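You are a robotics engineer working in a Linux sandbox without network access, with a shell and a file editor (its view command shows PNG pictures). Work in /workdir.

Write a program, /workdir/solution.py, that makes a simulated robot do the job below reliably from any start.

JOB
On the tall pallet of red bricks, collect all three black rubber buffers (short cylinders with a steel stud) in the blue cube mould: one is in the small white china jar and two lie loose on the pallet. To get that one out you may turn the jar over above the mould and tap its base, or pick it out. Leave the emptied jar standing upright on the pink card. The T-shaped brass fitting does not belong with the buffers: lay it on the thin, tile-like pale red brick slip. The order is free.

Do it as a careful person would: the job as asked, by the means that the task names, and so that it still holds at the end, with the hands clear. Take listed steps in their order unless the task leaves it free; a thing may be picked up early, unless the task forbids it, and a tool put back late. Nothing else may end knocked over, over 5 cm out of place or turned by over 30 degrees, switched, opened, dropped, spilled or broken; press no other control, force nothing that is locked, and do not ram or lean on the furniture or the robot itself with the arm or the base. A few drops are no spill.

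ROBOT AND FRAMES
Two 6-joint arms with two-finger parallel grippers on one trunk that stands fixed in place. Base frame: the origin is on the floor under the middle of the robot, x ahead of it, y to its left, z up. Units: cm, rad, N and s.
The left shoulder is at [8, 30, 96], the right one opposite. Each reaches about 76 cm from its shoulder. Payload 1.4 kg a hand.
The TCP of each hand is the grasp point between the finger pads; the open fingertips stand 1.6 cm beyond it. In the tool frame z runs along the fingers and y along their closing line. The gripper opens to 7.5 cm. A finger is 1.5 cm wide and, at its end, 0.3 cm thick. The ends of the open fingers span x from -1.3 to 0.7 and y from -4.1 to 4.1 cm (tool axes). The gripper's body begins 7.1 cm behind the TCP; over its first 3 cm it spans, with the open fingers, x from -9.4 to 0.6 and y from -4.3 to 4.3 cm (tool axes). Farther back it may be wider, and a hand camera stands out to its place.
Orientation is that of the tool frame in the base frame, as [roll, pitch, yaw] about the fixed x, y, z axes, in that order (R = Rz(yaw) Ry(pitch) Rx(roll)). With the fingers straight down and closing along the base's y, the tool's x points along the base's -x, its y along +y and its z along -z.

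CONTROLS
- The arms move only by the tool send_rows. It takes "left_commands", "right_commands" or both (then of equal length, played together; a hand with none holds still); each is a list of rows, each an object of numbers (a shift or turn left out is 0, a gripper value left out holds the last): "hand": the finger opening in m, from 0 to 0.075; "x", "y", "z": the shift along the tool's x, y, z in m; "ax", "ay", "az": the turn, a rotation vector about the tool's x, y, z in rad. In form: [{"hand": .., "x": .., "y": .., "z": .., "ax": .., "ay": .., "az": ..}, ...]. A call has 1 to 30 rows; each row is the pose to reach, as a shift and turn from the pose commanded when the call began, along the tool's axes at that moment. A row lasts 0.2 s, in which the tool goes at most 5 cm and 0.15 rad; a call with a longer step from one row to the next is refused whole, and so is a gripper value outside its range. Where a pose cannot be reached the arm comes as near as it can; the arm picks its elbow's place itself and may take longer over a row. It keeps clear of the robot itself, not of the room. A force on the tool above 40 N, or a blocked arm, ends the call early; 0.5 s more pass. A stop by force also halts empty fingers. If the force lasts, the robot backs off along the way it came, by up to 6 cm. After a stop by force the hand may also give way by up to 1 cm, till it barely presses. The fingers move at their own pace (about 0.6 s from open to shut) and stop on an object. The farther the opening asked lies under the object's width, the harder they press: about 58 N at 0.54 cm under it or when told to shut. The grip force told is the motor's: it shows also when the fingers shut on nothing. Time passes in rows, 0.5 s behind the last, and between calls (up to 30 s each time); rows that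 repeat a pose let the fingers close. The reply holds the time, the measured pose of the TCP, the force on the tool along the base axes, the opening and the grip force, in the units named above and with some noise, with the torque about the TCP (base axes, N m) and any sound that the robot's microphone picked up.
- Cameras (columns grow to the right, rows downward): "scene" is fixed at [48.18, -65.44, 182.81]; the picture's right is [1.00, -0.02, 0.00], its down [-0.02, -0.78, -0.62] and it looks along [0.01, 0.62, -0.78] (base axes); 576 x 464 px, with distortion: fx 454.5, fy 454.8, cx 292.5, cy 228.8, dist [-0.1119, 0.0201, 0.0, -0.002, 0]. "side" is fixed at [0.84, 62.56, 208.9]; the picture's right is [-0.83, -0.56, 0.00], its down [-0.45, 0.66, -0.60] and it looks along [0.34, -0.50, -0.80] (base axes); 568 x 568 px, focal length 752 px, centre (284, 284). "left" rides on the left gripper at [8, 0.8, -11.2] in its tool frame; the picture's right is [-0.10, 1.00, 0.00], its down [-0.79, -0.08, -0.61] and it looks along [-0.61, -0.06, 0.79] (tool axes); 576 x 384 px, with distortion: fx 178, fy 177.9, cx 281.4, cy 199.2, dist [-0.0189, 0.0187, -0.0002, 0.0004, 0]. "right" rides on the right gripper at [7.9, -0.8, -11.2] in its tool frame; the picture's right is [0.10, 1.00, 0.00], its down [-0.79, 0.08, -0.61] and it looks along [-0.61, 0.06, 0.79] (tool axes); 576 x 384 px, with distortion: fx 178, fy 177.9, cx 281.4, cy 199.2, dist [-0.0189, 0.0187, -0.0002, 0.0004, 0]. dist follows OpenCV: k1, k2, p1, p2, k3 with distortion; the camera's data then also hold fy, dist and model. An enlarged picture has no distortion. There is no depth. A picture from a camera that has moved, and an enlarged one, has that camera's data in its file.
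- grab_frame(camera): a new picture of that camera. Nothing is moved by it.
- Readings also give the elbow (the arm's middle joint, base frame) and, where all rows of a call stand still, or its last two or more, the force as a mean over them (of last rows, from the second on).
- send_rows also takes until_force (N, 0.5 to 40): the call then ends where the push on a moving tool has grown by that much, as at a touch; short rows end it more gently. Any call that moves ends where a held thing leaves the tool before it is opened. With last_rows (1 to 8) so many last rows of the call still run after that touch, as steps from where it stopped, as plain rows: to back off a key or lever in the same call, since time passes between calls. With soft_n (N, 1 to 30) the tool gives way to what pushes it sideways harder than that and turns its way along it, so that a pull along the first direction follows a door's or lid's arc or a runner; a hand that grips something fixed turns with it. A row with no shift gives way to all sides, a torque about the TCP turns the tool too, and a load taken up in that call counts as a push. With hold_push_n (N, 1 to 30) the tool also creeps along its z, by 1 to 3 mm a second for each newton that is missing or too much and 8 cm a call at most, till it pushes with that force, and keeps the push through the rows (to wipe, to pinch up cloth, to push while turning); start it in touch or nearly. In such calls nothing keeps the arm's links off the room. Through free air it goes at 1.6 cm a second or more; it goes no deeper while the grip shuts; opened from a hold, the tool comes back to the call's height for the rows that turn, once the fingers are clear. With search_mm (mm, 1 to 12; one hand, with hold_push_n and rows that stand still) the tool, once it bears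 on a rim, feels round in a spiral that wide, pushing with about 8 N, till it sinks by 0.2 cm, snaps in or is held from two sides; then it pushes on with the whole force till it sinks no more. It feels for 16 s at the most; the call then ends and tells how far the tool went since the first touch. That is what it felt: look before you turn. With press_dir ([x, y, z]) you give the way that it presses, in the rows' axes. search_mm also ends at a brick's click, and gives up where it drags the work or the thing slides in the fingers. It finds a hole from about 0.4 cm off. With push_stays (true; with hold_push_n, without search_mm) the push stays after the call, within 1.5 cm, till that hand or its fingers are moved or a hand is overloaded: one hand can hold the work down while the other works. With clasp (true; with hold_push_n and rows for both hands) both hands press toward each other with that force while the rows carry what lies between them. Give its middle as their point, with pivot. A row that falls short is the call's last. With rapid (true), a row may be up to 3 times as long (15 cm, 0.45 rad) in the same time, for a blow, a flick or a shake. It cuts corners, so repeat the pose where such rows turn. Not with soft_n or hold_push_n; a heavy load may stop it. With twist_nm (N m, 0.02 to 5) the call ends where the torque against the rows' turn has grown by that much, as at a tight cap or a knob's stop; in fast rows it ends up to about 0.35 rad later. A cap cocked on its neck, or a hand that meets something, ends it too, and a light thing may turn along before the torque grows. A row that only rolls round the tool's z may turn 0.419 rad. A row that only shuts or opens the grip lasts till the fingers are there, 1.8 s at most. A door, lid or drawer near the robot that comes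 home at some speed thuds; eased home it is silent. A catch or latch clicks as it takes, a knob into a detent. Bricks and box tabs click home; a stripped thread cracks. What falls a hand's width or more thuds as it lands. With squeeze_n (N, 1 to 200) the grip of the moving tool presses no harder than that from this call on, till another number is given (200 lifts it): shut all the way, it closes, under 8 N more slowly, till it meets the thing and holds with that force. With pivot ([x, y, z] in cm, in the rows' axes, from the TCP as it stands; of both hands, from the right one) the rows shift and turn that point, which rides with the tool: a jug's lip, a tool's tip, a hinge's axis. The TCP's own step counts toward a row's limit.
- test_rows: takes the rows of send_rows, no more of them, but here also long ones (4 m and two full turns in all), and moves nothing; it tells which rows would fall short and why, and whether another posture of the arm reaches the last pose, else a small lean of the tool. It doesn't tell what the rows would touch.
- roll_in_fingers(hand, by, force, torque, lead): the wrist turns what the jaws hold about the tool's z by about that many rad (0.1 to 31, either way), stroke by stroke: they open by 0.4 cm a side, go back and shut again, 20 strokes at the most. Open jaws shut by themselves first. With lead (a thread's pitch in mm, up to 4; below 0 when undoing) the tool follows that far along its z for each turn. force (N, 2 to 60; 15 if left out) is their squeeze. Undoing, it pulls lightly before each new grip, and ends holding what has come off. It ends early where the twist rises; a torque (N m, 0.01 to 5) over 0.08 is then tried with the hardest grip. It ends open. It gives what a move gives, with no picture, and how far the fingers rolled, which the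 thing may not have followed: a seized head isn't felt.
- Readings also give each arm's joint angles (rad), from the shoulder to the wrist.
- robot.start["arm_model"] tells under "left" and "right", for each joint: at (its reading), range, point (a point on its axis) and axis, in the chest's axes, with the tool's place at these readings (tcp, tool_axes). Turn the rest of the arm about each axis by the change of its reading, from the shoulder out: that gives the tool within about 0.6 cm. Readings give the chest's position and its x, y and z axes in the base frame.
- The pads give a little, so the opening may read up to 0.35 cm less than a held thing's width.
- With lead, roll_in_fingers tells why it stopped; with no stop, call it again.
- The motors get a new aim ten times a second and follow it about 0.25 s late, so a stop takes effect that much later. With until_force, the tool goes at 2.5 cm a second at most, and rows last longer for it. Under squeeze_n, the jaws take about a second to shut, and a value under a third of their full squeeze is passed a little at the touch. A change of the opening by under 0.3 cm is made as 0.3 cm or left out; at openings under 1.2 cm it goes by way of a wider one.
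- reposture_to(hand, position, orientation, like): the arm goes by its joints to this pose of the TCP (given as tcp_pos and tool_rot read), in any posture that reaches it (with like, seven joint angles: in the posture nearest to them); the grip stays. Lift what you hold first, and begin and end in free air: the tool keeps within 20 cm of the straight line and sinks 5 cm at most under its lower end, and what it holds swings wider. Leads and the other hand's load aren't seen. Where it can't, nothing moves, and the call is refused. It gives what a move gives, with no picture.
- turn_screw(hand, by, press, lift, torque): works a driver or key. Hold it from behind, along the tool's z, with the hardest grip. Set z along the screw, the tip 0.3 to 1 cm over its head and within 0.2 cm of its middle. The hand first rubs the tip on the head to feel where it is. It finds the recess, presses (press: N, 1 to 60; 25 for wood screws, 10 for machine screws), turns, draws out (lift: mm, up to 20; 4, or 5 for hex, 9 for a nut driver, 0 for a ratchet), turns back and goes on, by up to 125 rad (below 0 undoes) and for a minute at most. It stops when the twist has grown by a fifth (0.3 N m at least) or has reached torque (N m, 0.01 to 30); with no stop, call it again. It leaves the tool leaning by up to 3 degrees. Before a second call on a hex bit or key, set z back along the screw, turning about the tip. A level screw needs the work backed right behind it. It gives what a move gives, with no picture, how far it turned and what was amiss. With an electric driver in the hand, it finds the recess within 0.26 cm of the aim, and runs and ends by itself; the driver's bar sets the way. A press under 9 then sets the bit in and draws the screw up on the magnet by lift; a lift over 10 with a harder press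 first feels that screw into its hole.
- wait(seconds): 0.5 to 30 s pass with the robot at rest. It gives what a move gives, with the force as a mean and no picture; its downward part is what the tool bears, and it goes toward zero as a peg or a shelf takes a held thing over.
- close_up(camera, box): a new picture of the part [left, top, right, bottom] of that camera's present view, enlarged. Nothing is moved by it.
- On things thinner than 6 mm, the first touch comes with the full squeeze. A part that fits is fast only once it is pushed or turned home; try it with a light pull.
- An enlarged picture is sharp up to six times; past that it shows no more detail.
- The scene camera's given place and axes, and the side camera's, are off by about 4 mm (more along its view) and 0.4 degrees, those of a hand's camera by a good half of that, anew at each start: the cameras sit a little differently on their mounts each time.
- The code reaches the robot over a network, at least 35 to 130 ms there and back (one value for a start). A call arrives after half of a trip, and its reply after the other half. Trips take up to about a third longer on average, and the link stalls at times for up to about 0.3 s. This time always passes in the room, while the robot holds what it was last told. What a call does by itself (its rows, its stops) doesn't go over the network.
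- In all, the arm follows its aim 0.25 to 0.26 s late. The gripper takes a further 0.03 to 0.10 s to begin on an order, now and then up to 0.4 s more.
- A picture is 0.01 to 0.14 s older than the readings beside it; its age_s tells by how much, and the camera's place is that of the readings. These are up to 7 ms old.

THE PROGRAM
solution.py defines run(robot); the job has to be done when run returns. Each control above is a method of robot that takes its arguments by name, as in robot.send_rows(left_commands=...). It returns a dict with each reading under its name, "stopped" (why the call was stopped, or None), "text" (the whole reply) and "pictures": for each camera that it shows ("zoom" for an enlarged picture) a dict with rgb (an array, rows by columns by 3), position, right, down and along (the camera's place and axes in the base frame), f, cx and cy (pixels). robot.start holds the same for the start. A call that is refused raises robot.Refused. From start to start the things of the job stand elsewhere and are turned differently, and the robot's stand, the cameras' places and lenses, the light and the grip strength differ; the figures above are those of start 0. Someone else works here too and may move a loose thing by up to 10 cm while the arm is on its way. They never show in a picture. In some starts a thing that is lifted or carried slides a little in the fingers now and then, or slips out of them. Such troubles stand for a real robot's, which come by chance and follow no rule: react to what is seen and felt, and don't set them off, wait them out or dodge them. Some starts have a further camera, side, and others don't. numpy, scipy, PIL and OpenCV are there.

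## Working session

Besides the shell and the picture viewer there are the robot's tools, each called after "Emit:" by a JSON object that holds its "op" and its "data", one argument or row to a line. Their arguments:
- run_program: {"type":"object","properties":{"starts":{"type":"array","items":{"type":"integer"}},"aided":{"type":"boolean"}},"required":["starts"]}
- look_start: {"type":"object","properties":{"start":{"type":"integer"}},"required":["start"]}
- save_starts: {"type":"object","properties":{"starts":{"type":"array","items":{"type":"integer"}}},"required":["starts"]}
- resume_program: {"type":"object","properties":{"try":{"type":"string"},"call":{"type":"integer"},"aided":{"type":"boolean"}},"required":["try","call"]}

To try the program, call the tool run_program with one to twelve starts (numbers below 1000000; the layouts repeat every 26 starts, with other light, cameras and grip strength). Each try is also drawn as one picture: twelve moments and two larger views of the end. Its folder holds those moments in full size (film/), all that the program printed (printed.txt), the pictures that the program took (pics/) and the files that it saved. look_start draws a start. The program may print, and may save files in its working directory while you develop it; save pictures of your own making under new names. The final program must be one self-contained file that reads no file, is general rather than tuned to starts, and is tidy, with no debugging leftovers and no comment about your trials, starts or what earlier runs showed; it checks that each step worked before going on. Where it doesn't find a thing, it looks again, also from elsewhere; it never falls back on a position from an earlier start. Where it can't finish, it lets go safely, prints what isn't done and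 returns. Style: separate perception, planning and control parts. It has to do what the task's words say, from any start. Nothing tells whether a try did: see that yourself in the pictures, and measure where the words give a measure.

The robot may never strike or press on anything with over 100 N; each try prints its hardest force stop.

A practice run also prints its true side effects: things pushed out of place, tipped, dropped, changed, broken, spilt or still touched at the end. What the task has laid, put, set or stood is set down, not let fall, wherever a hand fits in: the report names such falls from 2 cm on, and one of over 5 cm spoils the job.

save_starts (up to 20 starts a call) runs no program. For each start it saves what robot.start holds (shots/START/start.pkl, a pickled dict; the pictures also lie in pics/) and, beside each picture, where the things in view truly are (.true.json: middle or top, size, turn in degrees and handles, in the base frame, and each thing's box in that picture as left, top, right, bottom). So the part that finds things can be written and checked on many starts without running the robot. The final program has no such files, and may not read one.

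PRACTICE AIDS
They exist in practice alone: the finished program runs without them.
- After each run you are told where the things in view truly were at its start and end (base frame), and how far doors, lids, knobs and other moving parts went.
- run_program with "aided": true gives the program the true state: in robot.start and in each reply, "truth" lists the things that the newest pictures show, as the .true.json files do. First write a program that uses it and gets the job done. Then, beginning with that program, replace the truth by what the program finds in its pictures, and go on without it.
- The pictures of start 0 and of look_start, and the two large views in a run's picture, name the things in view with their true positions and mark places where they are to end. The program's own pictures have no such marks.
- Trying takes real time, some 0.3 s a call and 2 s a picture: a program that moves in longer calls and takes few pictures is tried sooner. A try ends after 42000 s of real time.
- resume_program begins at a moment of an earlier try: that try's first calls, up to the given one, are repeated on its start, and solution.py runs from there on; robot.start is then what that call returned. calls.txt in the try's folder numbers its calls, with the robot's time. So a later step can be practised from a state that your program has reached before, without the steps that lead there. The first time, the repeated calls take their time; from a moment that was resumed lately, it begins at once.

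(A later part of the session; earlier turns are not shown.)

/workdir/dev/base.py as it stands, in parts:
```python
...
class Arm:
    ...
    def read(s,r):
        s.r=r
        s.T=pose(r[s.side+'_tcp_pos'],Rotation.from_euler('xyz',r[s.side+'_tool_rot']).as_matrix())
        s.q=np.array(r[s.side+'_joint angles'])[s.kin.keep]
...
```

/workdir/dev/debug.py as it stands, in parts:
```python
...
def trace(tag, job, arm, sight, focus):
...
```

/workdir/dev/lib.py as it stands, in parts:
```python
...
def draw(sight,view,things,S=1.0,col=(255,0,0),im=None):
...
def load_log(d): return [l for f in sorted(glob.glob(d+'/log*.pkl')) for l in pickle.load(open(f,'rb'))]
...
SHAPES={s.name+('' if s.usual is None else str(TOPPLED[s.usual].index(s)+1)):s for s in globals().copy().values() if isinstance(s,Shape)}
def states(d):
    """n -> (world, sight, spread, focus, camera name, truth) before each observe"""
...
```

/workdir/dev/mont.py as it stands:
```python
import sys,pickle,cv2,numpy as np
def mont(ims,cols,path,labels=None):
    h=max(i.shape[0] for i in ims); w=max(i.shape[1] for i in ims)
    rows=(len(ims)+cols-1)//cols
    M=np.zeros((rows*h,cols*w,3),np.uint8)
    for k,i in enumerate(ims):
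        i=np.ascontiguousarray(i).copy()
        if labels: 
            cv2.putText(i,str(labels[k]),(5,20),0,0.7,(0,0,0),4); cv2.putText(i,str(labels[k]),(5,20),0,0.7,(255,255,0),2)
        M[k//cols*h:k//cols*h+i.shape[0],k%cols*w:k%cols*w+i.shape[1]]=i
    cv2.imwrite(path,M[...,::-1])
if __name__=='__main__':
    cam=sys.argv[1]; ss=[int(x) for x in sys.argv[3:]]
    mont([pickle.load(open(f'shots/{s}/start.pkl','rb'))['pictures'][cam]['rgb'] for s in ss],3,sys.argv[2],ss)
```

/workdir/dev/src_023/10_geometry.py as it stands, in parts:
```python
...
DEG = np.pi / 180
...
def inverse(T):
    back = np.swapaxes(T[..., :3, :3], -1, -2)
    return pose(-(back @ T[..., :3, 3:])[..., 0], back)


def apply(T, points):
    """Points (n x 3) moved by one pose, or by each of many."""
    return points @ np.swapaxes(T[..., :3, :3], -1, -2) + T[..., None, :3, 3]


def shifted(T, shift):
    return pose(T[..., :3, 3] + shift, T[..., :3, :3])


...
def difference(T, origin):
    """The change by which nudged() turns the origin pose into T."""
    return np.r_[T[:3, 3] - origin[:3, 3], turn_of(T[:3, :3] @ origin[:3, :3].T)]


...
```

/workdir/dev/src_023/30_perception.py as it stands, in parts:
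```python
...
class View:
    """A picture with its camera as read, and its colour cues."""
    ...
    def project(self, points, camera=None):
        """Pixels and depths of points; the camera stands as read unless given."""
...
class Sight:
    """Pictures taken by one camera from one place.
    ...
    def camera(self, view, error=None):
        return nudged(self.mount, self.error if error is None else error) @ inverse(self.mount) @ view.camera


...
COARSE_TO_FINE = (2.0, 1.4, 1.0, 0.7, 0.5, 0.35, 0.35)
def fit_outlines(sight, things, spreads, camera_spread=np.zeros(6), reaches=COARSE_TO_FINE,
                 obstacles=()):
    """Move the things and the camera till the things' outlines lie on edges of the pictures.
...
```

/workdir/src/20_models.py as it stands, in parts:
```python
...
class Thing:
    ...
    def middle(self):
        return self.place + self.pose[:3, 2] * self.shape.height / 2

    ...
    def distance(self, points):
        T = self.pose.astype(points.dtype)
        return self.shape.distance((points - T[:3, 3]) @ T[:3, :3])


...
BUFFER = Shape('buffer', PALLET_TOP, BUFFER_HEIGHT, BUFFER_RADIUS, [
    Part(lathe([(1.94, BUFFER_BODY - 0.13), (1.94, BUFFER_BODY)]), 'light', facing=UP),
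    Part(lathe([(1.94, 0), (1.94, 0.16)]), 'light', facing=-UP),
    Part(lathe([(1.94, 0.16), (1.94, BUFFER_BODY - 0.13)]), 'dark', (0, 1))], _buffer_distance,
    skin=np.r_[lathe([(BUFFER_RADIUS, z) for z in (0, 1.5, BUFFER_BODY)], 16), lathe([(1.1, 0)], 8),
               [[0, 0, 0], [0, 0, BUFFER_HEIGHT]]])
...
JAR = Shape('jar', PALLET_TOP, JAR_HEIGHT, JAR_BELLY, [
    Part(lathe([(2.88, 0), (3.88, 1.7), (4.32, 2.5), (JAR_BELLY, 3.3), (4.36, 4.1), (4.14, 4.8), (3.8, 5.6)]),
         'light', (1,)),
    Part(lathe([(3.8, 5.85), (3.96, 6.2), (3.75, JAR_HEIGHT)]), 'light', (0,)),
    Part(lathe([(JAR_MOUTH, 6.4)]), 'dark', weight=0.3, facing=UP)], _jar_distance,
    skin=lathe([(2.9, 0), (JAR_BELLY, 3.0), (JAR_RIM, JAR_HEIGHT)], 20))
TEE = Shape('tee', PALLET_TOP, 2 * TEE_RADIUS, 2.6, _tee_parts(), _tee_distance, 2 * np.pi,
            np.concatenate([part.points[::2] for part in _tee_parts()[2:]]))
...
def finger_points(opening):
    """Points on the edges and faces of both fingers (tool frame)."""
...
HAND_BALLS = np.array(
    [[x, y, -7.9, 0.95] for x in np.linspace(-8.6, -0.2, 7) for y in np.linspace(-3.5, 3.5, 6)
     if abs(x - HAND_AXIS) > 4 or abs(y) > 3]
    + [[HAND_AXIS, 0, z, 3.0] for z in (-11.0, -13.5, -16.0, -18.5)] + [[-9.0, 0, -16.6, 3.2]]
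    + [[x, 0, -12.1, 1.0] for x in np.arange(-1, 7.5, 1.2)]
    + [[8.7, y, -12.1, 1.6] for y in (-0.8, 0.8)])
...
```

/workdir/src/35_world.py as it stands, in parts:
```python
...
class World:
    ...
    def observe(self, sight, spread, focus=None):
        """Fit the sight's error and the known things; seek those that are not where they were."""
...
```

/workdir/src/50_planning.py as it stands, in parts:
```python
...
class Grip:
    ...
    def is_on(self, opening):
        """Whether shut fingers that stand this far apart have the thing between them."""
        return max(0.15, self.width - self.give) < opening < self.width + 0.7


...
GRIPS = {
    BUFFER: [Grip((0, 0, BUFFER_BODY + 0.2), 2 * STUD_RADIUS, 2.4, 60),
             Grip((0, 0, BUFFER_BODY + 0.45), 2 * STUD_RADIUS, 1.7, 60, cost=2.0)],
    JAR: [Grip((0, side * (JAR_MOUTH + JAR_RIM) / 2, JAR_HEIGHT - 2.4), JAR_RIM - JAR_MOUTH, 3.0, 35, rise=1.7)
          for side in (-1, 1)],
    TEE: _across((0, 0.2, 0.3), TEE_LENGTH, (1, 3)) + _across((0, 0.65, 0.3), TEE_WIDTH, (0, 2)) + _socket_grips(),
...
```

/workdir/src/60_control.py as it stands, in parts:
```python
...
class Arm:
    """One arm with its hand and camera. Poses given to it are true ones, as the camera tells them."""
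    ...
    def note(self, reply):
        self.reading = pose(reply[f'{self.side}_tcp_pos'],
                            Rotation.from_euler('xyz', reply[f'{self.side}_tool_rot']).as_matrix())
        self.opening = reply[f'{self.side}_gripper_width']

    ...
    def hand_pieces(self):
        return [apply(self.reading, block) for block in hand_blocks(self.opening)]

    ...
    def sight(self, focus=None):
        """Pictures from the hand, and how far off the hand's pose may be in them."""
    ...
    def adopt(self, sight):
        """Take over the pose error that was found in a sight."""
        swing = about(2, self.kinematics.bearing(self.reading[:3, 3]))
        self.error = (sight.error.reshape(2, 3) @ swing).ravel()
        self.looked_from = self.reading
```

View /workdir/v/a.png

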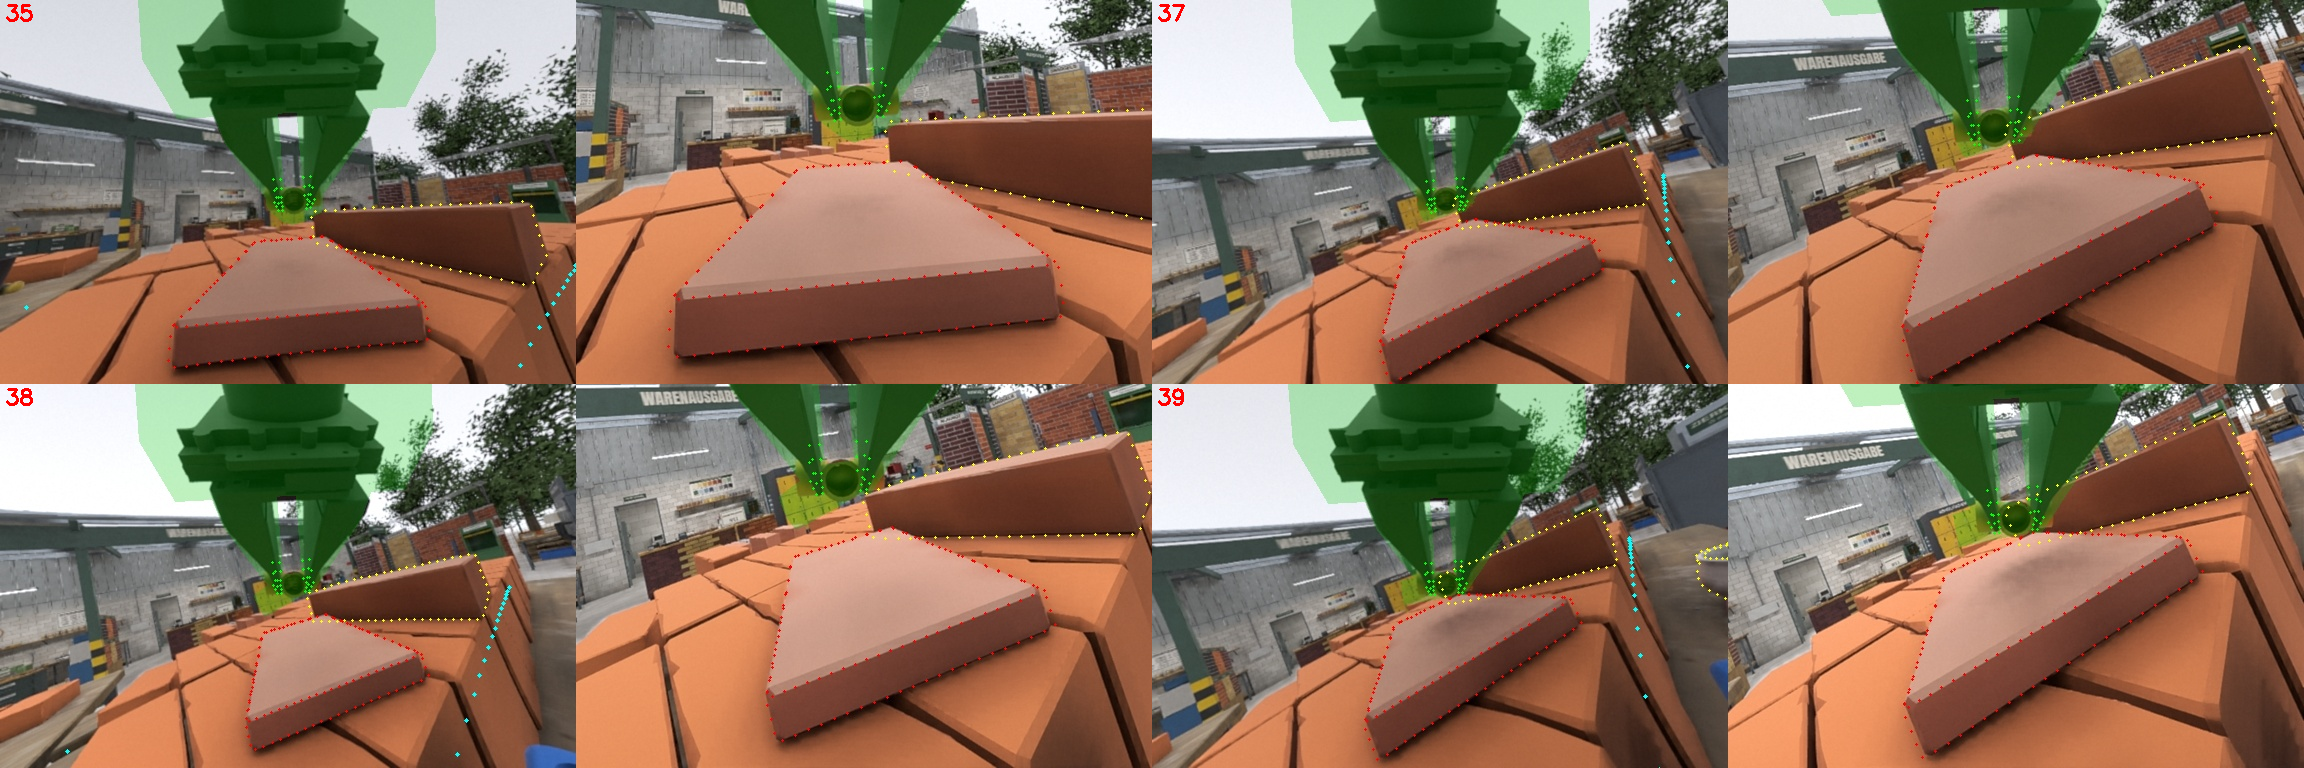

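```bash
cd /workdir && cat > dev/q14.py <<'E'
exec(open('/workdir/dev/lib.py').read())
d='027_start150'; side='left'
S=states(d); W,s,sp,f=S[41](); W.observe(s,sp,f)
L=load_log('/workdir/runs/'+d); st=L[0][2]
class R: start=st
arm=Arm(R,side); arm.note(s.last); arm.adopt(s)
n=0
for name,k,r in L[1:]:
    if name=='state': continue
    n+=1
    if 137<=n<=144 and name=='send_rows':
        arm.note(r); t=arm.tool; b=apply(t,HAND_BALLS[:,:3]); fp=apply(t,finger_points(arm.opening))
        print(n,t[:3,3],'tilt %.0f'%(np.arccos(-t[2,2])/DEG),'cam',b[-1],{o.shape.name:(round((o.distance(b)-HAND_BALLS[:,3]).min(),1).item(),round(o.distance(fp).min(),1).item()) for o in W.solids if o.distance(np.r_[b,fp]).min()<5},np.array(r[side+'_joint angles']),r[side+'_torque'])
        if n==143: print(r['text'][:400])
E
python dev/q14.py; python - <<'E'
import glob,re,numpy as np
np.set_printoptions(precision=2,suppress=True,linewidth=200)
D={}
for f in sorted(glob.glob('/workdir/runs/02[0-7]_*/trace.txt')):
    for l in open(f):
        if l.startswith('choose'): kind=l.split()[1]; first=True
        if l.startswith('held'):
            w=float(l.split()[-1]); key=(kind, round(w) if kind=='tee' else 0, first); first=False
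            D.setdefault(key,[]).append(np.array(l.split('[')[1].split(']')[0].split(),float) if '[' in l else np.full(6,np.nan))
for k,v in sorted(D.items()):
    v=np.array(v); print(k,len(v),'none',np.isnan(v[:,0]).sum(),'rms',np.sqrt(np.nanmean(v**2,0)),'max',np.nanmax(abs(v),0))
E
```

```text
137 [ 57.17   0.56 111.92] tilt 57 cam [ 44.85   8.94 111.24] {'slip': (7.8, 2.9), 'stack': (5.2, 4.7)} [ 0.55  0.62  0.    0.72  0.75  1.62 -0.06] [0.09, 0.09, 0.0]
140 [ 58.32   0.52 110.36] tilt 71 cam [ 46.67   8.91 106.3 ] {'slip': (4.4, 1.6), 'mould': (-0.8, 7.1), 'stack': (0.6, 3.4)} [ 0.55  0.41  0.    1.31  0.13  1.63 -0.12] [0.09, 0.21, -0.03]
141 [ 58.37   0.47 110.25] tilt 71 cam [ 46.73   8.89 106.21] {'slip': (4.3, 1.4), 'mould': (-0.9, 7.0), 'stack': (0.5, 3.2)} [ 0.55  0.41  0.    1.31  0.13  1.63 -0.12] [0.44, 0.86, 0.1]
142 [ 58.35   0.4  110.18] tilt 71 cam [ 46.75   8.9  106.18] {'slip': (4.3, 1.4), 'mould': (-0.9, 7.0), 'stack': (0.5, 3.2)} [ 0.55  0.42  0.    1.31  0.13  1.63 -0.12] [0.5, 0.89, 0.16]
143 [ 58.27   0.37 110.41] tilt 71 cam [ 46.67   8.84 106.35] {'slip': (4.5, 1.4), 'mould': (-0.8, 6.7), 'stack': (0.6, 3.2)} [ 0.55  0.41  0.    1.3   0.13  1.63 -0.12] [0.03, 0.12, 0.0]
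clock: 376.4
left_tcp_pos: [57.65, 0.25, 111.67]
left_tool_rot: [2.688, 1.259, 2.18]
left_force: [1.2, -2.3, 2.5]
left_mean force: [3.06, -1.58, 2.4]
left_torque: [0.03, 0.12, 0.0]
left_gripper_width: 4.54
left_finger_force: 0.1
left_joint angles: [0.548, 0.415, 0.0, 1.302, 0.134, 1.627, -0.124]
left_elbow: [16.79, 23.4, 120.19]
left hand out of reach, approached as far as the arm can: row 1 (row 
144 [ 54.92   2.31 114.55] tilt 74 cam [ 43.53  10.59 109.62] {'mould': (2.5, 9.3)} [ 0.55  0.24  0.    1.43  0.12  1.64 -0.13] [-0.02, -0.02, -0.03]
('buffer', 0, False) 117 none 98 rms [0.04 0.2  0.03 1.97 1.48 1.59] max [0.14 0.42 0.1  4.55 4.89 3.88]
('buffer', 0, True) 104 none 0 rms [0.08 0.19 0.06 1.62 1.54 1.43] max [0.38 0.32 0.31 4.14 5.57 3.99]
('buffer1', 0, False) 2 none 0 rms [0.17 0.11 0.14 1.49 0.78 1.85] max [0.24 0.15 0.2  2.09 0.98 1.94]
('buffer1', 0, True) 2 none 0 rms [0.02 0.22 0.03 2.81 4.04 4.78] max [0.03 0.31 0.04 3.72 5.61 6.32]
('jar', 0, False) 40 none 0 rms [0.04 0.04 0.03 0.66 0.28 1.31] max [0.1  0.17 0.07 1.89 1.08 3.75]
('jar', 0, True) 34 none 0 rms [0.36 0.65 0.61 6.49 1.58 3.58] max [0.71 0.93 0.86 9.08 3.37 7.28]
('tee', 2, False) 7 none 1 rms [ 0.31  0.57  0.25  8.41 15.54 11.89] max [ 0.6   0.86  0.52 13.83 28.66 17.1 ]
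('tee', 2, True) 2 none 0 rms [ 0.04  0.1   0.02  6.52 13.39  9.92] max [ 0.05  0.14  0.02  6.95 18.69 10.42]
('tee', 3, False) 14 none 0 rms [0.08 0.18 0.05 3.18 2.07 3.64] max [ 0.13  0.6   0.1  10.67  6.28  8.15]
('tee', 3, True) 12 none 0 rms [0.08 0.09 0.06 2.11 3.55 4.6 ] max [0.2  0.23 0.16 5.96 8.96 7.8 ]
('tee', 5, False) 25 none 2 rms [0.05 0.24 0.05 3.57 5.43 2.71] max [ 0.14  0.64  0.13  8.38 16.37  6.75]
('tee', 5, True) 28 none 0 rms [0.08 0.21 0.07 3.56 6.55 2.61] max [ 0.25  0.48  0.2   8.44 20.64  6.76]
```

```bash
cd /workdir && cat > dev/q15.py <<'E'
exec(open('/workdir/dev/lib.py').read())
import re,os
out=[]
for d in sorted(glob.glob('/workdir/runs/02[167]_*')):
    name=os.path.basename(d); L=load_log(d); st=L[0][2]; T=open(d+'/trace.txt').read()
    off={m.group(1):np.array(m.group(2).split(),float) for m in re.finditer(r'camera offset (\w+) \[([^\]]*)\]',T)}
    errs={int(m.group(1)):np.array(m.group(3).split(),float)*[1,1,1,DEG,DEG,DEG] for m in re.finditer(r'#(\d+) look (\w) tcp \[[^\]]*\] err \[([^\]]*)\]',T)}
    class R: start=st
    arms={s:Arm(R,s) for s in ('left','right')}; S=states(name); lastn=None; held=None
    for nm,k,r in L[1:]:
        if 'left_tcp_pos' in r:
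            for a in arms.values(): a.note(r)
        if nm=='grab_frame': cam=k['camera']; pics=[r['pictures'][cam]]
        elif nm=='close_up': pics.append(r['pictures']['zoom'])
        elif nm=='send_rows' and 'squeeze_n' in k:
            a=arms[cam]; W,s,sp,f=S[lastn]()
            if f.kind is BUFFER: held=None; continue
            for v in s.views: v.camera=shifted(v.camera,s.mount[:3,:3]@off[cam])
            W.observe(s,sp,f); a.adopt(s); held=inverse(a.tool)@f.pose; shape=f.shape; w=a.opening
            gs=[g for g in GRIPS[shape] if g.is_on(w)]
            held[1,3]-=min((apply(held,np.array([g.point]))[0,1] for g in gs),key=abs) if shape is TEE else 0
        elif nm=='state':
            lastn=r['n']
            if held is not None and cam in arms and abs(arms[cam].opening-w)<0.3:
                a=arms[cam]; out.append((name,lastn,shape.name,w,held,pics,a.gains,a.hand_pieces(),a.reading[:3,:3]@off[cam],a.reading))
            else: held=None
pickle.dump(out,open('/workdir/dev/helds.pkl','wb')); print(len(out))
E
python dev/q15.py; cat > dev/q16.py <<'E'
exec(open('/workdir/dev/lib.py').read())
ims=[]
for name,n,sh,w,held,pics,g,pieces,off,reading in pickle.load(open('/workdir/dev/helds.pkl','rb')):
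    if sh!=sys.argv[1]: continue
    shape=SHAPES[sh]; sight=Sight([View(p,g,pieces,off) for p in pics],reading)
    tool=inverse(sight.views[0].camera)@sight.mount; s=Sight(sight.views,sight.mount,difference(tool,sight.mount))
    a=Thing(shape,tool@held); fit_outlines(s,[a],[np.r_[.15,.15,0,0,0,0]],reaches=(.35,.35))
    b=Thing(shape,tool@held); fit_outlines(s,[b],[np.r_[.6,.6,.6*(shape is JAR),[8*DEG]*3]],reaches=COARSE_TO_FINE[1:])
    ch=difference(inverse(tool)@b.pose,held)/[1,1,1,DEG,DEG,DEG]
    big=np.linalg.norm(ch[3:])>9 or np.linalg.norm(ch[:3])>.5
    if big or len(sys.argv)>2: print(name,n,'w %.1f'%w,'old %.2f new %.2f seen %.1f'%(a.support,b.support,b.seen),ch)
    if big:
        v=s.views[-1]; im=draw(s,v,[a],3,(0,255,0),cv2.resize(v.rgb,None,fx=3,fy=3)); im=draw(s,v,[b],3,(255,0,0),im)
        c=(v.project(a.middle[None],s.camera(v))[0][0]*3).astype(int); im=np.pad(im,((400,400),(400,400),(0,0))); c=np.clip(c,-100,None)+400
        im=cv2.resize(im[c[1]-170:c[1]+170,c[0]-230:c[0]+230],(345,255)); cv2.putText(im,name[-3:]+' #%d'%n,(3,15),0,.5,(255,255,0)); ims.append(im)
ims=ims[:20]; ims+=[0*ims[0]]*(-len(ims)%5)
cv2.imwrite('/workdir/v/a.png',np.vstack([np.hstack(ims[i:i+5]) for i in range(0,len(ims),5)])[...,::-1])
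E
python dev/q16.py tee
```

```text
127
021_start135 37 w 4.6 old 0.60 new 0.78 seen 0.6 [ 0.01 -0.44 -0.03  9.35  0.34  4.37]
021_start146 34 w 4.6 old 0.69 new 0.64 seen 0.7 [-0.05  0.23 -0.06 -2.48 20.69  1.88]
026_start150 35 w 4.6 old 0.79 new 0.79 seen 0.7 [ 0.12  0.42  0.13 -8.03  6.34 -8.32]
026_start153 35 w 4.6 old 0.53 new 0.61 seen 0.5 [-0.12 -0.19 -0.11  0.18 16.    0.82]
026_start153 37 w 4.6 old 0.55 new 0.60 seen 0.5 [-0.09  0.22 -0.05  0.71 15.7   0.49]
027_start150 35 w 1.9 old 0.79 new 0.56 seen 0.6 [  0.04  -0.14   0.02   6.87 -18.66  10.35]
027_start150 37 w 1.9 old 0.55 new 0.59 seen 0.5 [  0.26   0.09   0.21   6.71  12.03 -13.21]
027_start150 40 w 1.9 old 0.51 new 0.58 seen 0.6 [  0.35  -0.14   0.26   9.77  13.1  -13.72]
027_start150 41 w 1.9 old 0.67 new 0.92 seen 0.6 [  0.31   0.59   0.29  -6.84  11.46 -15.06]
```

View /workdir/v/a.png

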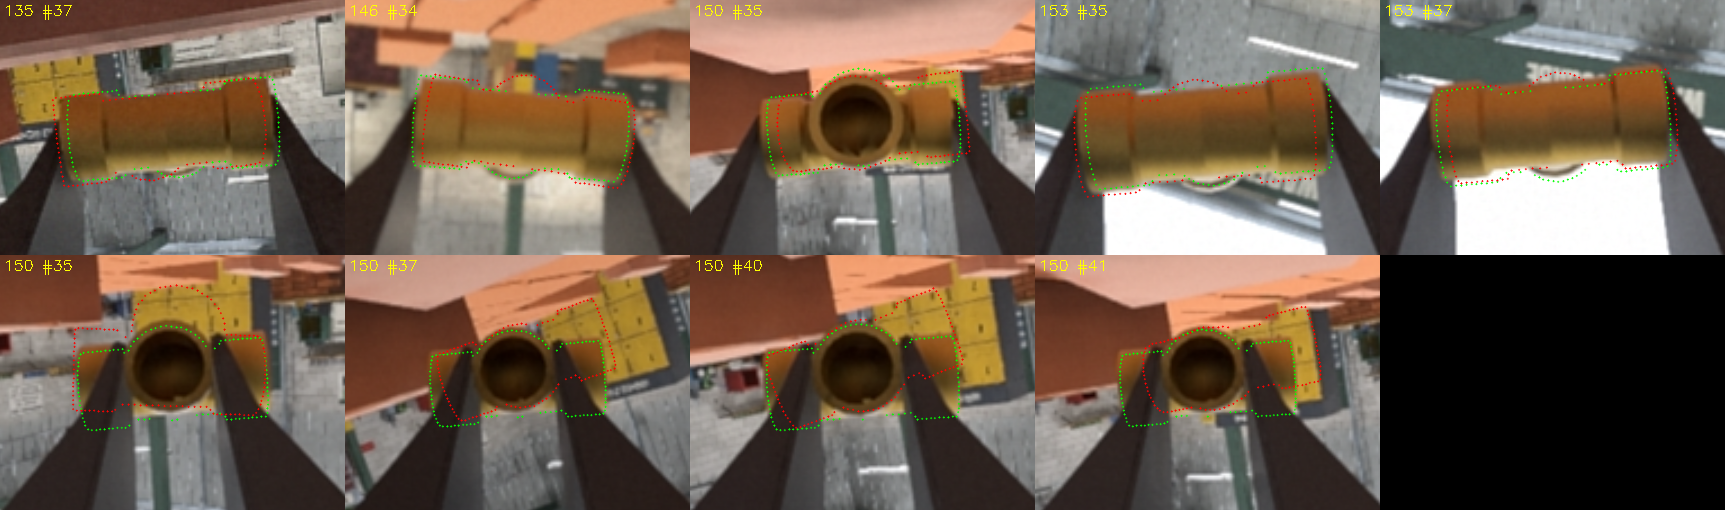

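```bash
cd /workdir && cat src/35_world.py
```

```text
def _buffer_hint(ring):
    plate = ring('light', 1.2, BUFFER_BODY)
    return (ring('grey', 1.2, BUFFER_BODY) * ramp(plate - ring('light', 0.4, 1.2, 2.0), 0.1, 1.2)
            * ramp(plate - ring('light', 2.8, BUFFER_BODY), -0.2, 0.8))


def _lying_buffer_hint(ring):
    body = ring('light', 0.8, BUFFER_RADIUS)
    return ramp(ring('light', 3.6, 1.0) - body, 0.1, 1.2) * ramp(-ring('blue', 0.8, BUFFER_RADIUS), -0.5, 0)


def _jar_hint(ring):
    rim = ring('light', 3.65, 6.3)
    apart = ramp(rim - ring('light', 5.6, 5.0), 0, 1.2) + 0.5 * (1 - ring('grey', 5.6, 5.0))
    return (ring('grey', 3.65, 6.3) * ring('grey', 3.0, 4.5) * np.minimum(apart, 1) * ramp(rim, 3.9, 4.6)
            * ramp(rim - ring('light', 1.9, 4.0), -0.5, 0.4))


def _slip_hint(ring):
    top, around = ring('light', 3.5, SLIP_HEIGHT), ring('light', 13.0, 0.0)
    return (ring('pale', 4.5, SLIP_HEIGHT) * ring('pale', 2, SLIP_HEIGHT) * (0.3 + ring('pale', 8.5, SLIP_HEIGHT))
            * ramp(top - around, 0.0, 0.3) * ramp(ring('brick', 13.0, 0.0), 0.1, 0.4))


# How much a place looks like a shape, from mean cues on level rings about it.
HINTS = {
    BUFFER: _buffer_hint,
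    LYING_BUFFER: _lying_buffer_hint,
    JAR: _jar_hint,
    SLIP: _slip_hint,
    MOULD: lambda ring: ring('blue', 5.3, 0.7) * ring('blue', 5.3, 10.3) * (1 - 0.5 * ring('blue', 9.5, 5.4)),
    TEE: lambda ring: ring('brass', 0.6, 1.0) * (0.5 + ring('brass', 1.7, 1.0)) * (1 - ring('brass', 4.5, 1.0)),
    CARD: lambda ring: ring('pink', 3.0, 0.2) * (0.4 + ring('pink', 5.5, 0.2)) * (1 - ring('pink', 9.5, 0.2)),
}


def hints(view, camera, shape, places, screen=None):
    toward = unit((camera[:3, 3] - places) * [1, 1, 0])

    def ring(cue, radius, height, nearer=0.0):
        pixels, depth = view.project((places + toward * nearer)[:, None] + lathe([(radius, height)], 10), camera)
        shown = view.shows(pixels, depth, screen)
        return np.average(view.sample(cue, pixels), 1, shown + 1e-3)

    return HINTS.get(shape, HINTS[shape.kind])(ring) * view.shows(*view.project(places + UP * shape.height / 2, camera))


def on_level(spread, shape):
    """Spreads for fit_outlines of a thing that stands on its surface."""
    return np.array([spread, spread, 0, 0, 0, spread * 0.3 / shape.radius if shape.symmetry else 0])


def cover(view, camera, screen, shape, top):
    """The card or pale brick that covers its colour best, with its top near a point; and its misfit."""
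    colour = 'pink' if shape is CARD else 'pale'
    corners = shape.parts[0].points[:4]
    rim = np.concatenate([np.linspace(a, b, 7)[1:-1] for a, b in zip(corners, np.roll(corners, 1, 0))])
    outward = np.sign(rim) * (np.abs(rim) == corners[0]) * [1, 1, 0]
    spots = np.concatenate([rim + outward * gap for gap in (-2.5, -0.7, 0.7, 1.5)])
    worth = np.repeat([0.4, 0.6, -0.6, -0.4], len(rim))

    def poses(choices):
        return pose(np.r_[top[:2], shape.level] + choices * [1, 1, 0], about(2, choices[:, 2]))

    def cost(choices):
        pixels, depth = view.project(apply(poses(choices), spots), camera)
        return -np.where(view.shows(pixels, depth, screen), view.sample(colour, pixels) - 0.5, 0) @ worth

    choice, misfit = search(cost, [-shape.radius] * 2 + [-0.3], [shape.radius] * 2 + [np.pi], count=150, rounds=14)
    return Thing(shape, poses(choice[None])[0]), misfit


def guesses(view, camera, screen, shape, place):
    """Things that might stand at a place which looks like a shape."""
    top, eye = place + UP * shape.height, camera[:3, 3]
    if shape is CARD:
        return [cover(view, camera, screen, CARD, top)[0]]
    if shape is SLIP:       # the thick brick has the same colour
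        higher = top + (eye - top) * (THICK_HEIGHT - SLIP_HEIGHT) / max(eye[2] - top[2], 8)
        covers = cover(view, camera, screen, SLIP, top), cover(view, camera, screen, THICK_BRICK, higher)
        return [min(covers, key=lambda found: found[1])[0]]
    return [Thing(shape, flat_pose(*place, yaw)) for yaw in np.arange(0, max(shape.symmetry, 0.1) - 0.01, 30 * DEG)]


def best_fit(sight, trials, obstacles):
    """The one of the trial things that can be fitted to the pictures best, or None."""
    first = 3.0 if trials[0].shape not in FLAT else 1.2
    for reaches in (first * np.array([1, 0.75, 0.5, 0.33]), (0.7, 0.5, 0.35, 0.35)):
        for thing in trials:
            fit_outlines(sight, [thing], [on_level(3.0, thing.shape)], reaches=reaches, obstacles=obstacles)
        trials = sorted((t for t in trials if t.seen > MIN_SEEN), key=lambda t: -t.support)[:3]
    return trials[0] if trials else None


def is_free(shape, places, obstacles, overlap=0.0):
    """Which of the places leave room for a shape."""
    room = min(1.0, shape.height / 2 - 0.1)
    gaps = [o.distance(places + UP * (room + 0.1)) for o in obstacles if o.shape.height > 1]
    return np.min(gaps + [np.full(len(places), np.inf)], 0) > room - overlap


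def find(sight, shape, centre, radius, obstacles):
    """Things of a shape that stand at the level of a centre, near it; the best supported first."""
    view = sight.views[0]
    camera = sight.camera(view)
    steps = np.arange(-radius, radius, min(1.0, shape.radius / 3.6))
    grid = np.stack(np.meshgrid(steps, steps, [0.0]), -1).reshape(-1, 3)
    places = grid[np.linalg.norm(grid, axis=1) < radius] + centre
    places = places[is_free(shape, places, obstacles)]
    if shape is not SLIP:       # which is found before the stack that it lies on
        places = places[np.min([o.distance(places) for o in obstacles], 0) < 1.0]
    if not len(places):
        return []
    bulky = [o for o in obstacles if o.shape.parts and o.shape not in FLAT]
    screen = view.screened([o.hull for o in bulky if radius > 5 or o.distance(centre) > 5], camera)
    merit, found = hints(view, camera, shape, places, screen), []
    for stack in (o for o in obstacles if o.shape is STACK):
        x, y, _ = apply(inverse(stack.pose), places).T
        merit[np.maximum(-x, y) > BOARD_WIDTH + 2] *= 0.3       # beside the pallet
    for attempt in range(8):
        if merit.max() < 0.12 or attempt > 3 and found:
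            break
        place = places[merit.argmax()]
        unmistakable = shape is MOULD or shape.kind is TEE and merit.max() > 1.0    # by its colour
        merit[np.linalg.norm(places - place, axis=1) < 1.2 * shape.radius] = 0
        thing = best_fit(sight, guesses(view, camera, screen, shape, place), obstacles)
        wanted = 0.45 if unmistakable else MIN_SUPPORT
        if thing and thing.support > wanted and is_free(shape, thing.place[None], obstacles, 1.0)[0]:
            found.append(thing)
    return sorted(found, key=lambda t: -t.support)


def rough_error(sight, things, spread):
    """The error of the sight with which the things' colours show where they should."""
    view = sight.views[0]
    camera, mount = sight.camera(view), nudged(sight.mount, sight.error)[:3, 3]

    def cost(changes):
        back = turn(-changes[:, 3:])
        merit = sum(hints(view, camera, t.shape, mount + rotate(back, t.place - mount - changes[:, :3]))
                    for t in things if t.kind in HINTS)
        return 0.03 * ((changes / spread) ** 2).sum(1) - merit

    change = search(cost, -2.2 * spread, 2.2 * spread, count=200, rounds=12)[0]
    return difference(nudged(nudged(sight.mount, sight.error), change), sight.mount)


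def fit_stack(sights, mould, things):
    """The brick stack, from the columns over the pallet whose foot and top both look like brick."""
    steps = np.arange(-70.0, 71.0)
    feet = np.stack(np.meshgrid(steps, steps, [0.0]), -1).reshape(-1, 3) + mould.place
    votes = np.zeros(len(feet))
    for thing in things:        # each stands either on the stack or beside it
        under = thing.distance(feet + UP * (thing.place[2] - PALLET_TOP)) < 0.1
        votes[under] += 3 if thing.place[2] > BRICK_TOP - 1 else -3
    for sight in sights:
        view = sight.views[0]
        camera = sight.camera(view)
        screen = view.screened([t.hull for t in things if t.shape not in FLAT], camera)
        pixels, depth = view.project(feet[:, None] + UP * [[0.6], [BRICK_HEIGHT - 0.3]], camera)
        shown = view.shows(pixels, depth, screen)
        brick = view.sample('brick', pixels)
        votes += (brick * shown).min(1) - ((1 - brick) * shown).max(1)
    votes = np.tanh(votes).reshape(len(steps), -1).astype(np.float32)
    samples = np.stack(np.meshgrid(np.arange(-7.5, 23), np.arange(-59.0, 8, 1.5), [0.0]), -1).reshape(-1, 3)
    signs = np.where((samples[:, 0] > 0) & (samples[:, 1] < 0), 1, -1)

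    def corners(choice):
        return pose(np.c_[choice[:, :2], 0 * choice[:, 0]], about(2, choice[:, 2]))

    def cost(choice):
        cells = (apply(corners(choice), samples)[..., :2] - steps[0]).astype(np.float32)
        return -(cv2.remap(votes, cells, None, cv2.INTER_LINEAR) * signs).mean(1)

    choice, _ = search(cost, [-20, -15, -60 * DEG], [35, 45, 60 * DEG], count=200, rounds=25)
    return Thing(STACK, shifted(corners(choice[None])[0], mould.place))


class World:
    """What is known of the things on the pallet."""

    COUNTS = {MOULD: 1, JAR: 1, SLIP: 1, THICK_BRICK: 1, CARD: 1, TEE: 1, BUFFER: 3}
    WORK_AREA = np.array([52.0, 0.0, PALLET_TOP])

    def __init__(self):
        self.things = []
        self.pallet = Thing(PALLET, flat_pose(0, 0, PALLET_TOP))
        self.stack = None
        self.overviews = []
        self.fallen = set()     # kinds of things that may have toppled
        self.dropped = set()    # those that have not been set down since
        self.hideouts = set()   # kinds of vessels that may hold a buffer which shows nowhere

    @property
    def solids(self):
        return self.things + [s for s in (self.pallet, self.stack) if s]

    @property
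    def centre(self):
        return self.one(MOULD).place if self.one(MOULD) else self.WORK_AREA

    def all(self, shape):
        return [t for t in self.things if t.kind is shape]

    def one(self, shape):
        return next(iter(self.all(shape)), None)

    def lacking(self):
        return [shape for shape, count in self.COUNTS.items() if len(self.all(shape)) < count]

    def contents(self, vessel):
        return [t for t in self.things if holds(vessel, t)]

    def vessel_of(self, thing):
        return next((v for v in self.things if holds(v, thing)), None)

    def forget(self, thing):
        self.things = [t for t in self.things if t is not thing and not holds(thing, t)]

    def note_fall(self, thing, middle):
        """A carried thing has left the fingers at a point."""
        self.fallen.add(thing.kind)
        self.dropped.add(thing.kind)
        for vessel in self.all(MOULD) + self.all(JAR):
            if thing.kind is BUFFER and np.linalg.norm((middle - vessel.place)[:2]) < vessel.shape.radius + 2:
                self.hideouts.add(vessel.shape)

    def presume(self, shape):
        """Take a lacking buffer to be in the vessel of this shape, if that may hide one."""
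        vessel = self.one(shape)
        if vessel and shape in self.hideouts and BUFFER in self.lacking():
            self.things.append(Thing(BUFFER, shifted(vessel.pose, UP * JAR_FLOOR), spread=0.3, sure=True))
            self.hideouts.remove(shape)

    def relocate(self, thing, to):
        """Give a thing a new pose, and take its contents along; False where it cannot be."""
        vessel = self.vessel_of(thing)
        if vessel and vessel.shape is JAR and np.linalg.norm((to[:3, 3] - vessel.place)[:2]) > JAR_PLAY:
            return False
        for inmate in self.contents(thing):
            inmate.pose = shifted(inmate.pose, to[:3, 3] - thing.place)
        thing.pose = to
        return True

    def fitted(self, sight, error, spread):
        """Copies of the sight and the things, fitted to each other from a first guess of the error."""
        sight, things = replace(sight, error=error), [replace(t) for t in self.things]
        fit_outlines(sight, things, [on_level(t.spread, t.shape) for t in things], spread,
                     obstacles=things + self.solids[len(things):])
        return sight, things

    def observe(self, sight, spread, focus=None):
        """Fit the sight's error and the known things; seek those that are not where they were."""
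        def agreement(fit):
            return sum(t.seen * (t.support - 0.4) for t in fit[1])

        def doubtful(thing):
            if thing is focus:
                return thing.seen > 0.25 and thing.support < (0.9 if thing.kind in self.fallen else 0.7)
            return thing.seen > 0.5 and thing.support < 0.7 and thing.shape not in (SLIP, THICK_BRICK)

        guess = sight.error
        for again in (True, False):
            fit = self.fitted(sight, guess, spread)
            if again and spread[0] > 0.4 and agreement(fit) < 0.4 * sum(t.seen for t in fit[1]):
                rough = rough_error(sight, self.things, spread)
                other = self.fitted(sight, rough, spread)
                if agreement(other) > agreement(fit):
                    fit, guess = other, rough
            sight.error = fit[0].error
            for thing, found in sorted(zip(self.things, fit[1]), key=lambda pair: -pair[0].shape.radius):
                thing.seen, thing.support = found.seen, found.support
                if found.support > 0.5 and found.seen > 0.15:
                    self.relocate(thing, found.pose)
            if not (again and any([self.seek(sight, thing) for thing in self.things if doubtful(thing)])):
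                break
        for thing in self.things:
            if thing.seen > 0.5 and thing.support > MIN_SUPPORT:
                steepness = unit(sight.views[0].camera[:3, 3] - thing.place)[2]
                thing.spread = min(thing.spread, max(0.15, 0.12 / max(steepness, 0.12)))

    def find(self, sight, kind, centre, radius, obstacles):
        """Things of a kind, in all the forms that it may have taken; the likeliest first."""
        forms = [kind] + (TOPPLED.get(kind, []) if kind in self.fallen else [])
        found = [thing for form in forms for thing in find(sight, form, centre, radius, obstacles)]
        return sorted((t for t in found if t.shape is kind or t.seen > 0.6), key=lambda t: -t.credit)

    def seek(self, sight, thing):
        """Look for a thing around its last place; whether it was found elsewhere."""
        vessel, contents = self.vessel_of(thing), self.contents(thing)
        if vessel and vessel.shape is MOULD:
            return False
        others = [s for s in self.solids if s is not thing and s not in contents]
        radius = 2.0 if vessel or thing.support > 0.7 else 13.0
        for found in self.find(sight, thing.kind, thing.place, radius, others):
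            away = np.linalg.norm(found.place - thing.place)
            better = found.credit > thing.credit + (0.06 if away < 2.5 else 0.2)
            if better and found.kind is thing.kind and away < radius + 3 and self.relocate(thing, found.pose):
                thing.shape, thing.spread = found.shape, 0.6
                return True
        return False

    def shows(self, thing):
        """Whether the last look showed the thing, or the vessel that it is in."""
        return any(t and t.seen > 0.2 and t.support > 0.5 for t in (thing, self.vessel_of(thing)))

    def prune(self, sight, things):
        """Forget those things that the sight should have shown, but shows neither in outline nor in colour."""
        view = sight.views[0]
        for thing in list(things):
            kept = thing not in self.things or self.vessel_of(thing) or thing.shape is MOULD and self.contents(thing)
            if thing.seen > 0.6 and thing.support < 0.4 and not kept:
                around = thing.place + lathe([(0.3, 0), (1.2, 0)], 6)
                if thing.kind is not TEE or hints(view, sight.camera(view), TEE, around).max() < 0.3:
                    self.forget(thing)

    def add(self, thing):
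        """Take in a thing if one of its kind is lacking and its place is free."""
        twins = [t for t in self.things if (t.shape in FLAT) == (thing.shape in FLAT)
                 and np.linalg.norm(t.place - thing.place) < 0.7 * max(t.shape.radius, thing.shape.radius)]
        if thing.kind in self.lacking() and not twins:
            self.things.append(thing)
            if thing.shape is JAR:
                self.hideouts.add(JAR)
                self.presume(JAR)

    def discover(self, sight, anywhere=False):
        """Add the lacking things that the sight shows; anywhere, small ones also up on the bricks.

        Unsure things that it does not show give way to those that it does.
        """
        unsure = [t for t in self.things if not (t.sure or self.shows(t))]
        for thing in unsure:
            self.forget(thing)
        wanted = [(shape, shape.level) for shape in (MOULD, JAR, SLIP, CARD, TEE, BUFFER)]
        if anywhere:
            wanted += itertools.product((TEE, BUFFER), (BRICK_TOP + SLIP_HEIGHT, BRICK_TOP))
        for shape, level in wanted:
            if {shape, THICK_BRICK if shape is SLIP else shape} & set(self.lacking()):
                for thing in self.find(sight, shape, np.r_[self.centre[:2], level], 44.0, self.solids + unsure):
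                    self.add(thing)
        for thing in unsure:
            self.add(thing)

    def map_stack(self, sight):
        self.overviews.append(sight)
        if self.one(MOULD):
            self.stack = fit_stack(self.overviews[-4:], self.one(MOULD), self.things)


def mounting_error(view, tool, opening):
    """How far a hand's camera sits from its given place (tool frame), by the dark fingers' outline."""
    points, outward = finger_outline(opening)

    def cost(shifts):
        outside, inside = (sum(view.sample('bright', view.project(apply(tool, points + gap * outward
                                                                        - shifts[:, None]))[0]) for gap in gaps)
                           for gaps in ((0.05, 0.15), (-0.05, -0.15)))
        return 0.3 * (shifts ** 2).sum(1) - np.sqrt(np.maximum(outside - inside, 0)).mean(1)

    return search(cost, [-1.3] * 3, [1.3] * 3, count=400, rounds=20)[0]


def held_pose(sight, shape, held):
    """A carried thing's pose in the tool frame as the hand's pictures show it, or None."""
    tool = inverse(sight.views[0].camera) @ sight.mount     # in the camera's frame
    thing = Thing(shape, tool @ held)
    depth = 0.6 if shape is JAR else 0.0        # a small thing's size tells too little of it
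    fit_outlines(Sight(sight.views, sight.mount, difference(tool, sight.mount)), [thing],
                 [np.r_[0.6, 0.6, depth, [8 * DEG] * 3]], reaches=COARSE_TO_FINE[1:])
    return inverse(tool) @ thing.pose if thing.seen > 0.25 and thing.support > 0.45 else None
```

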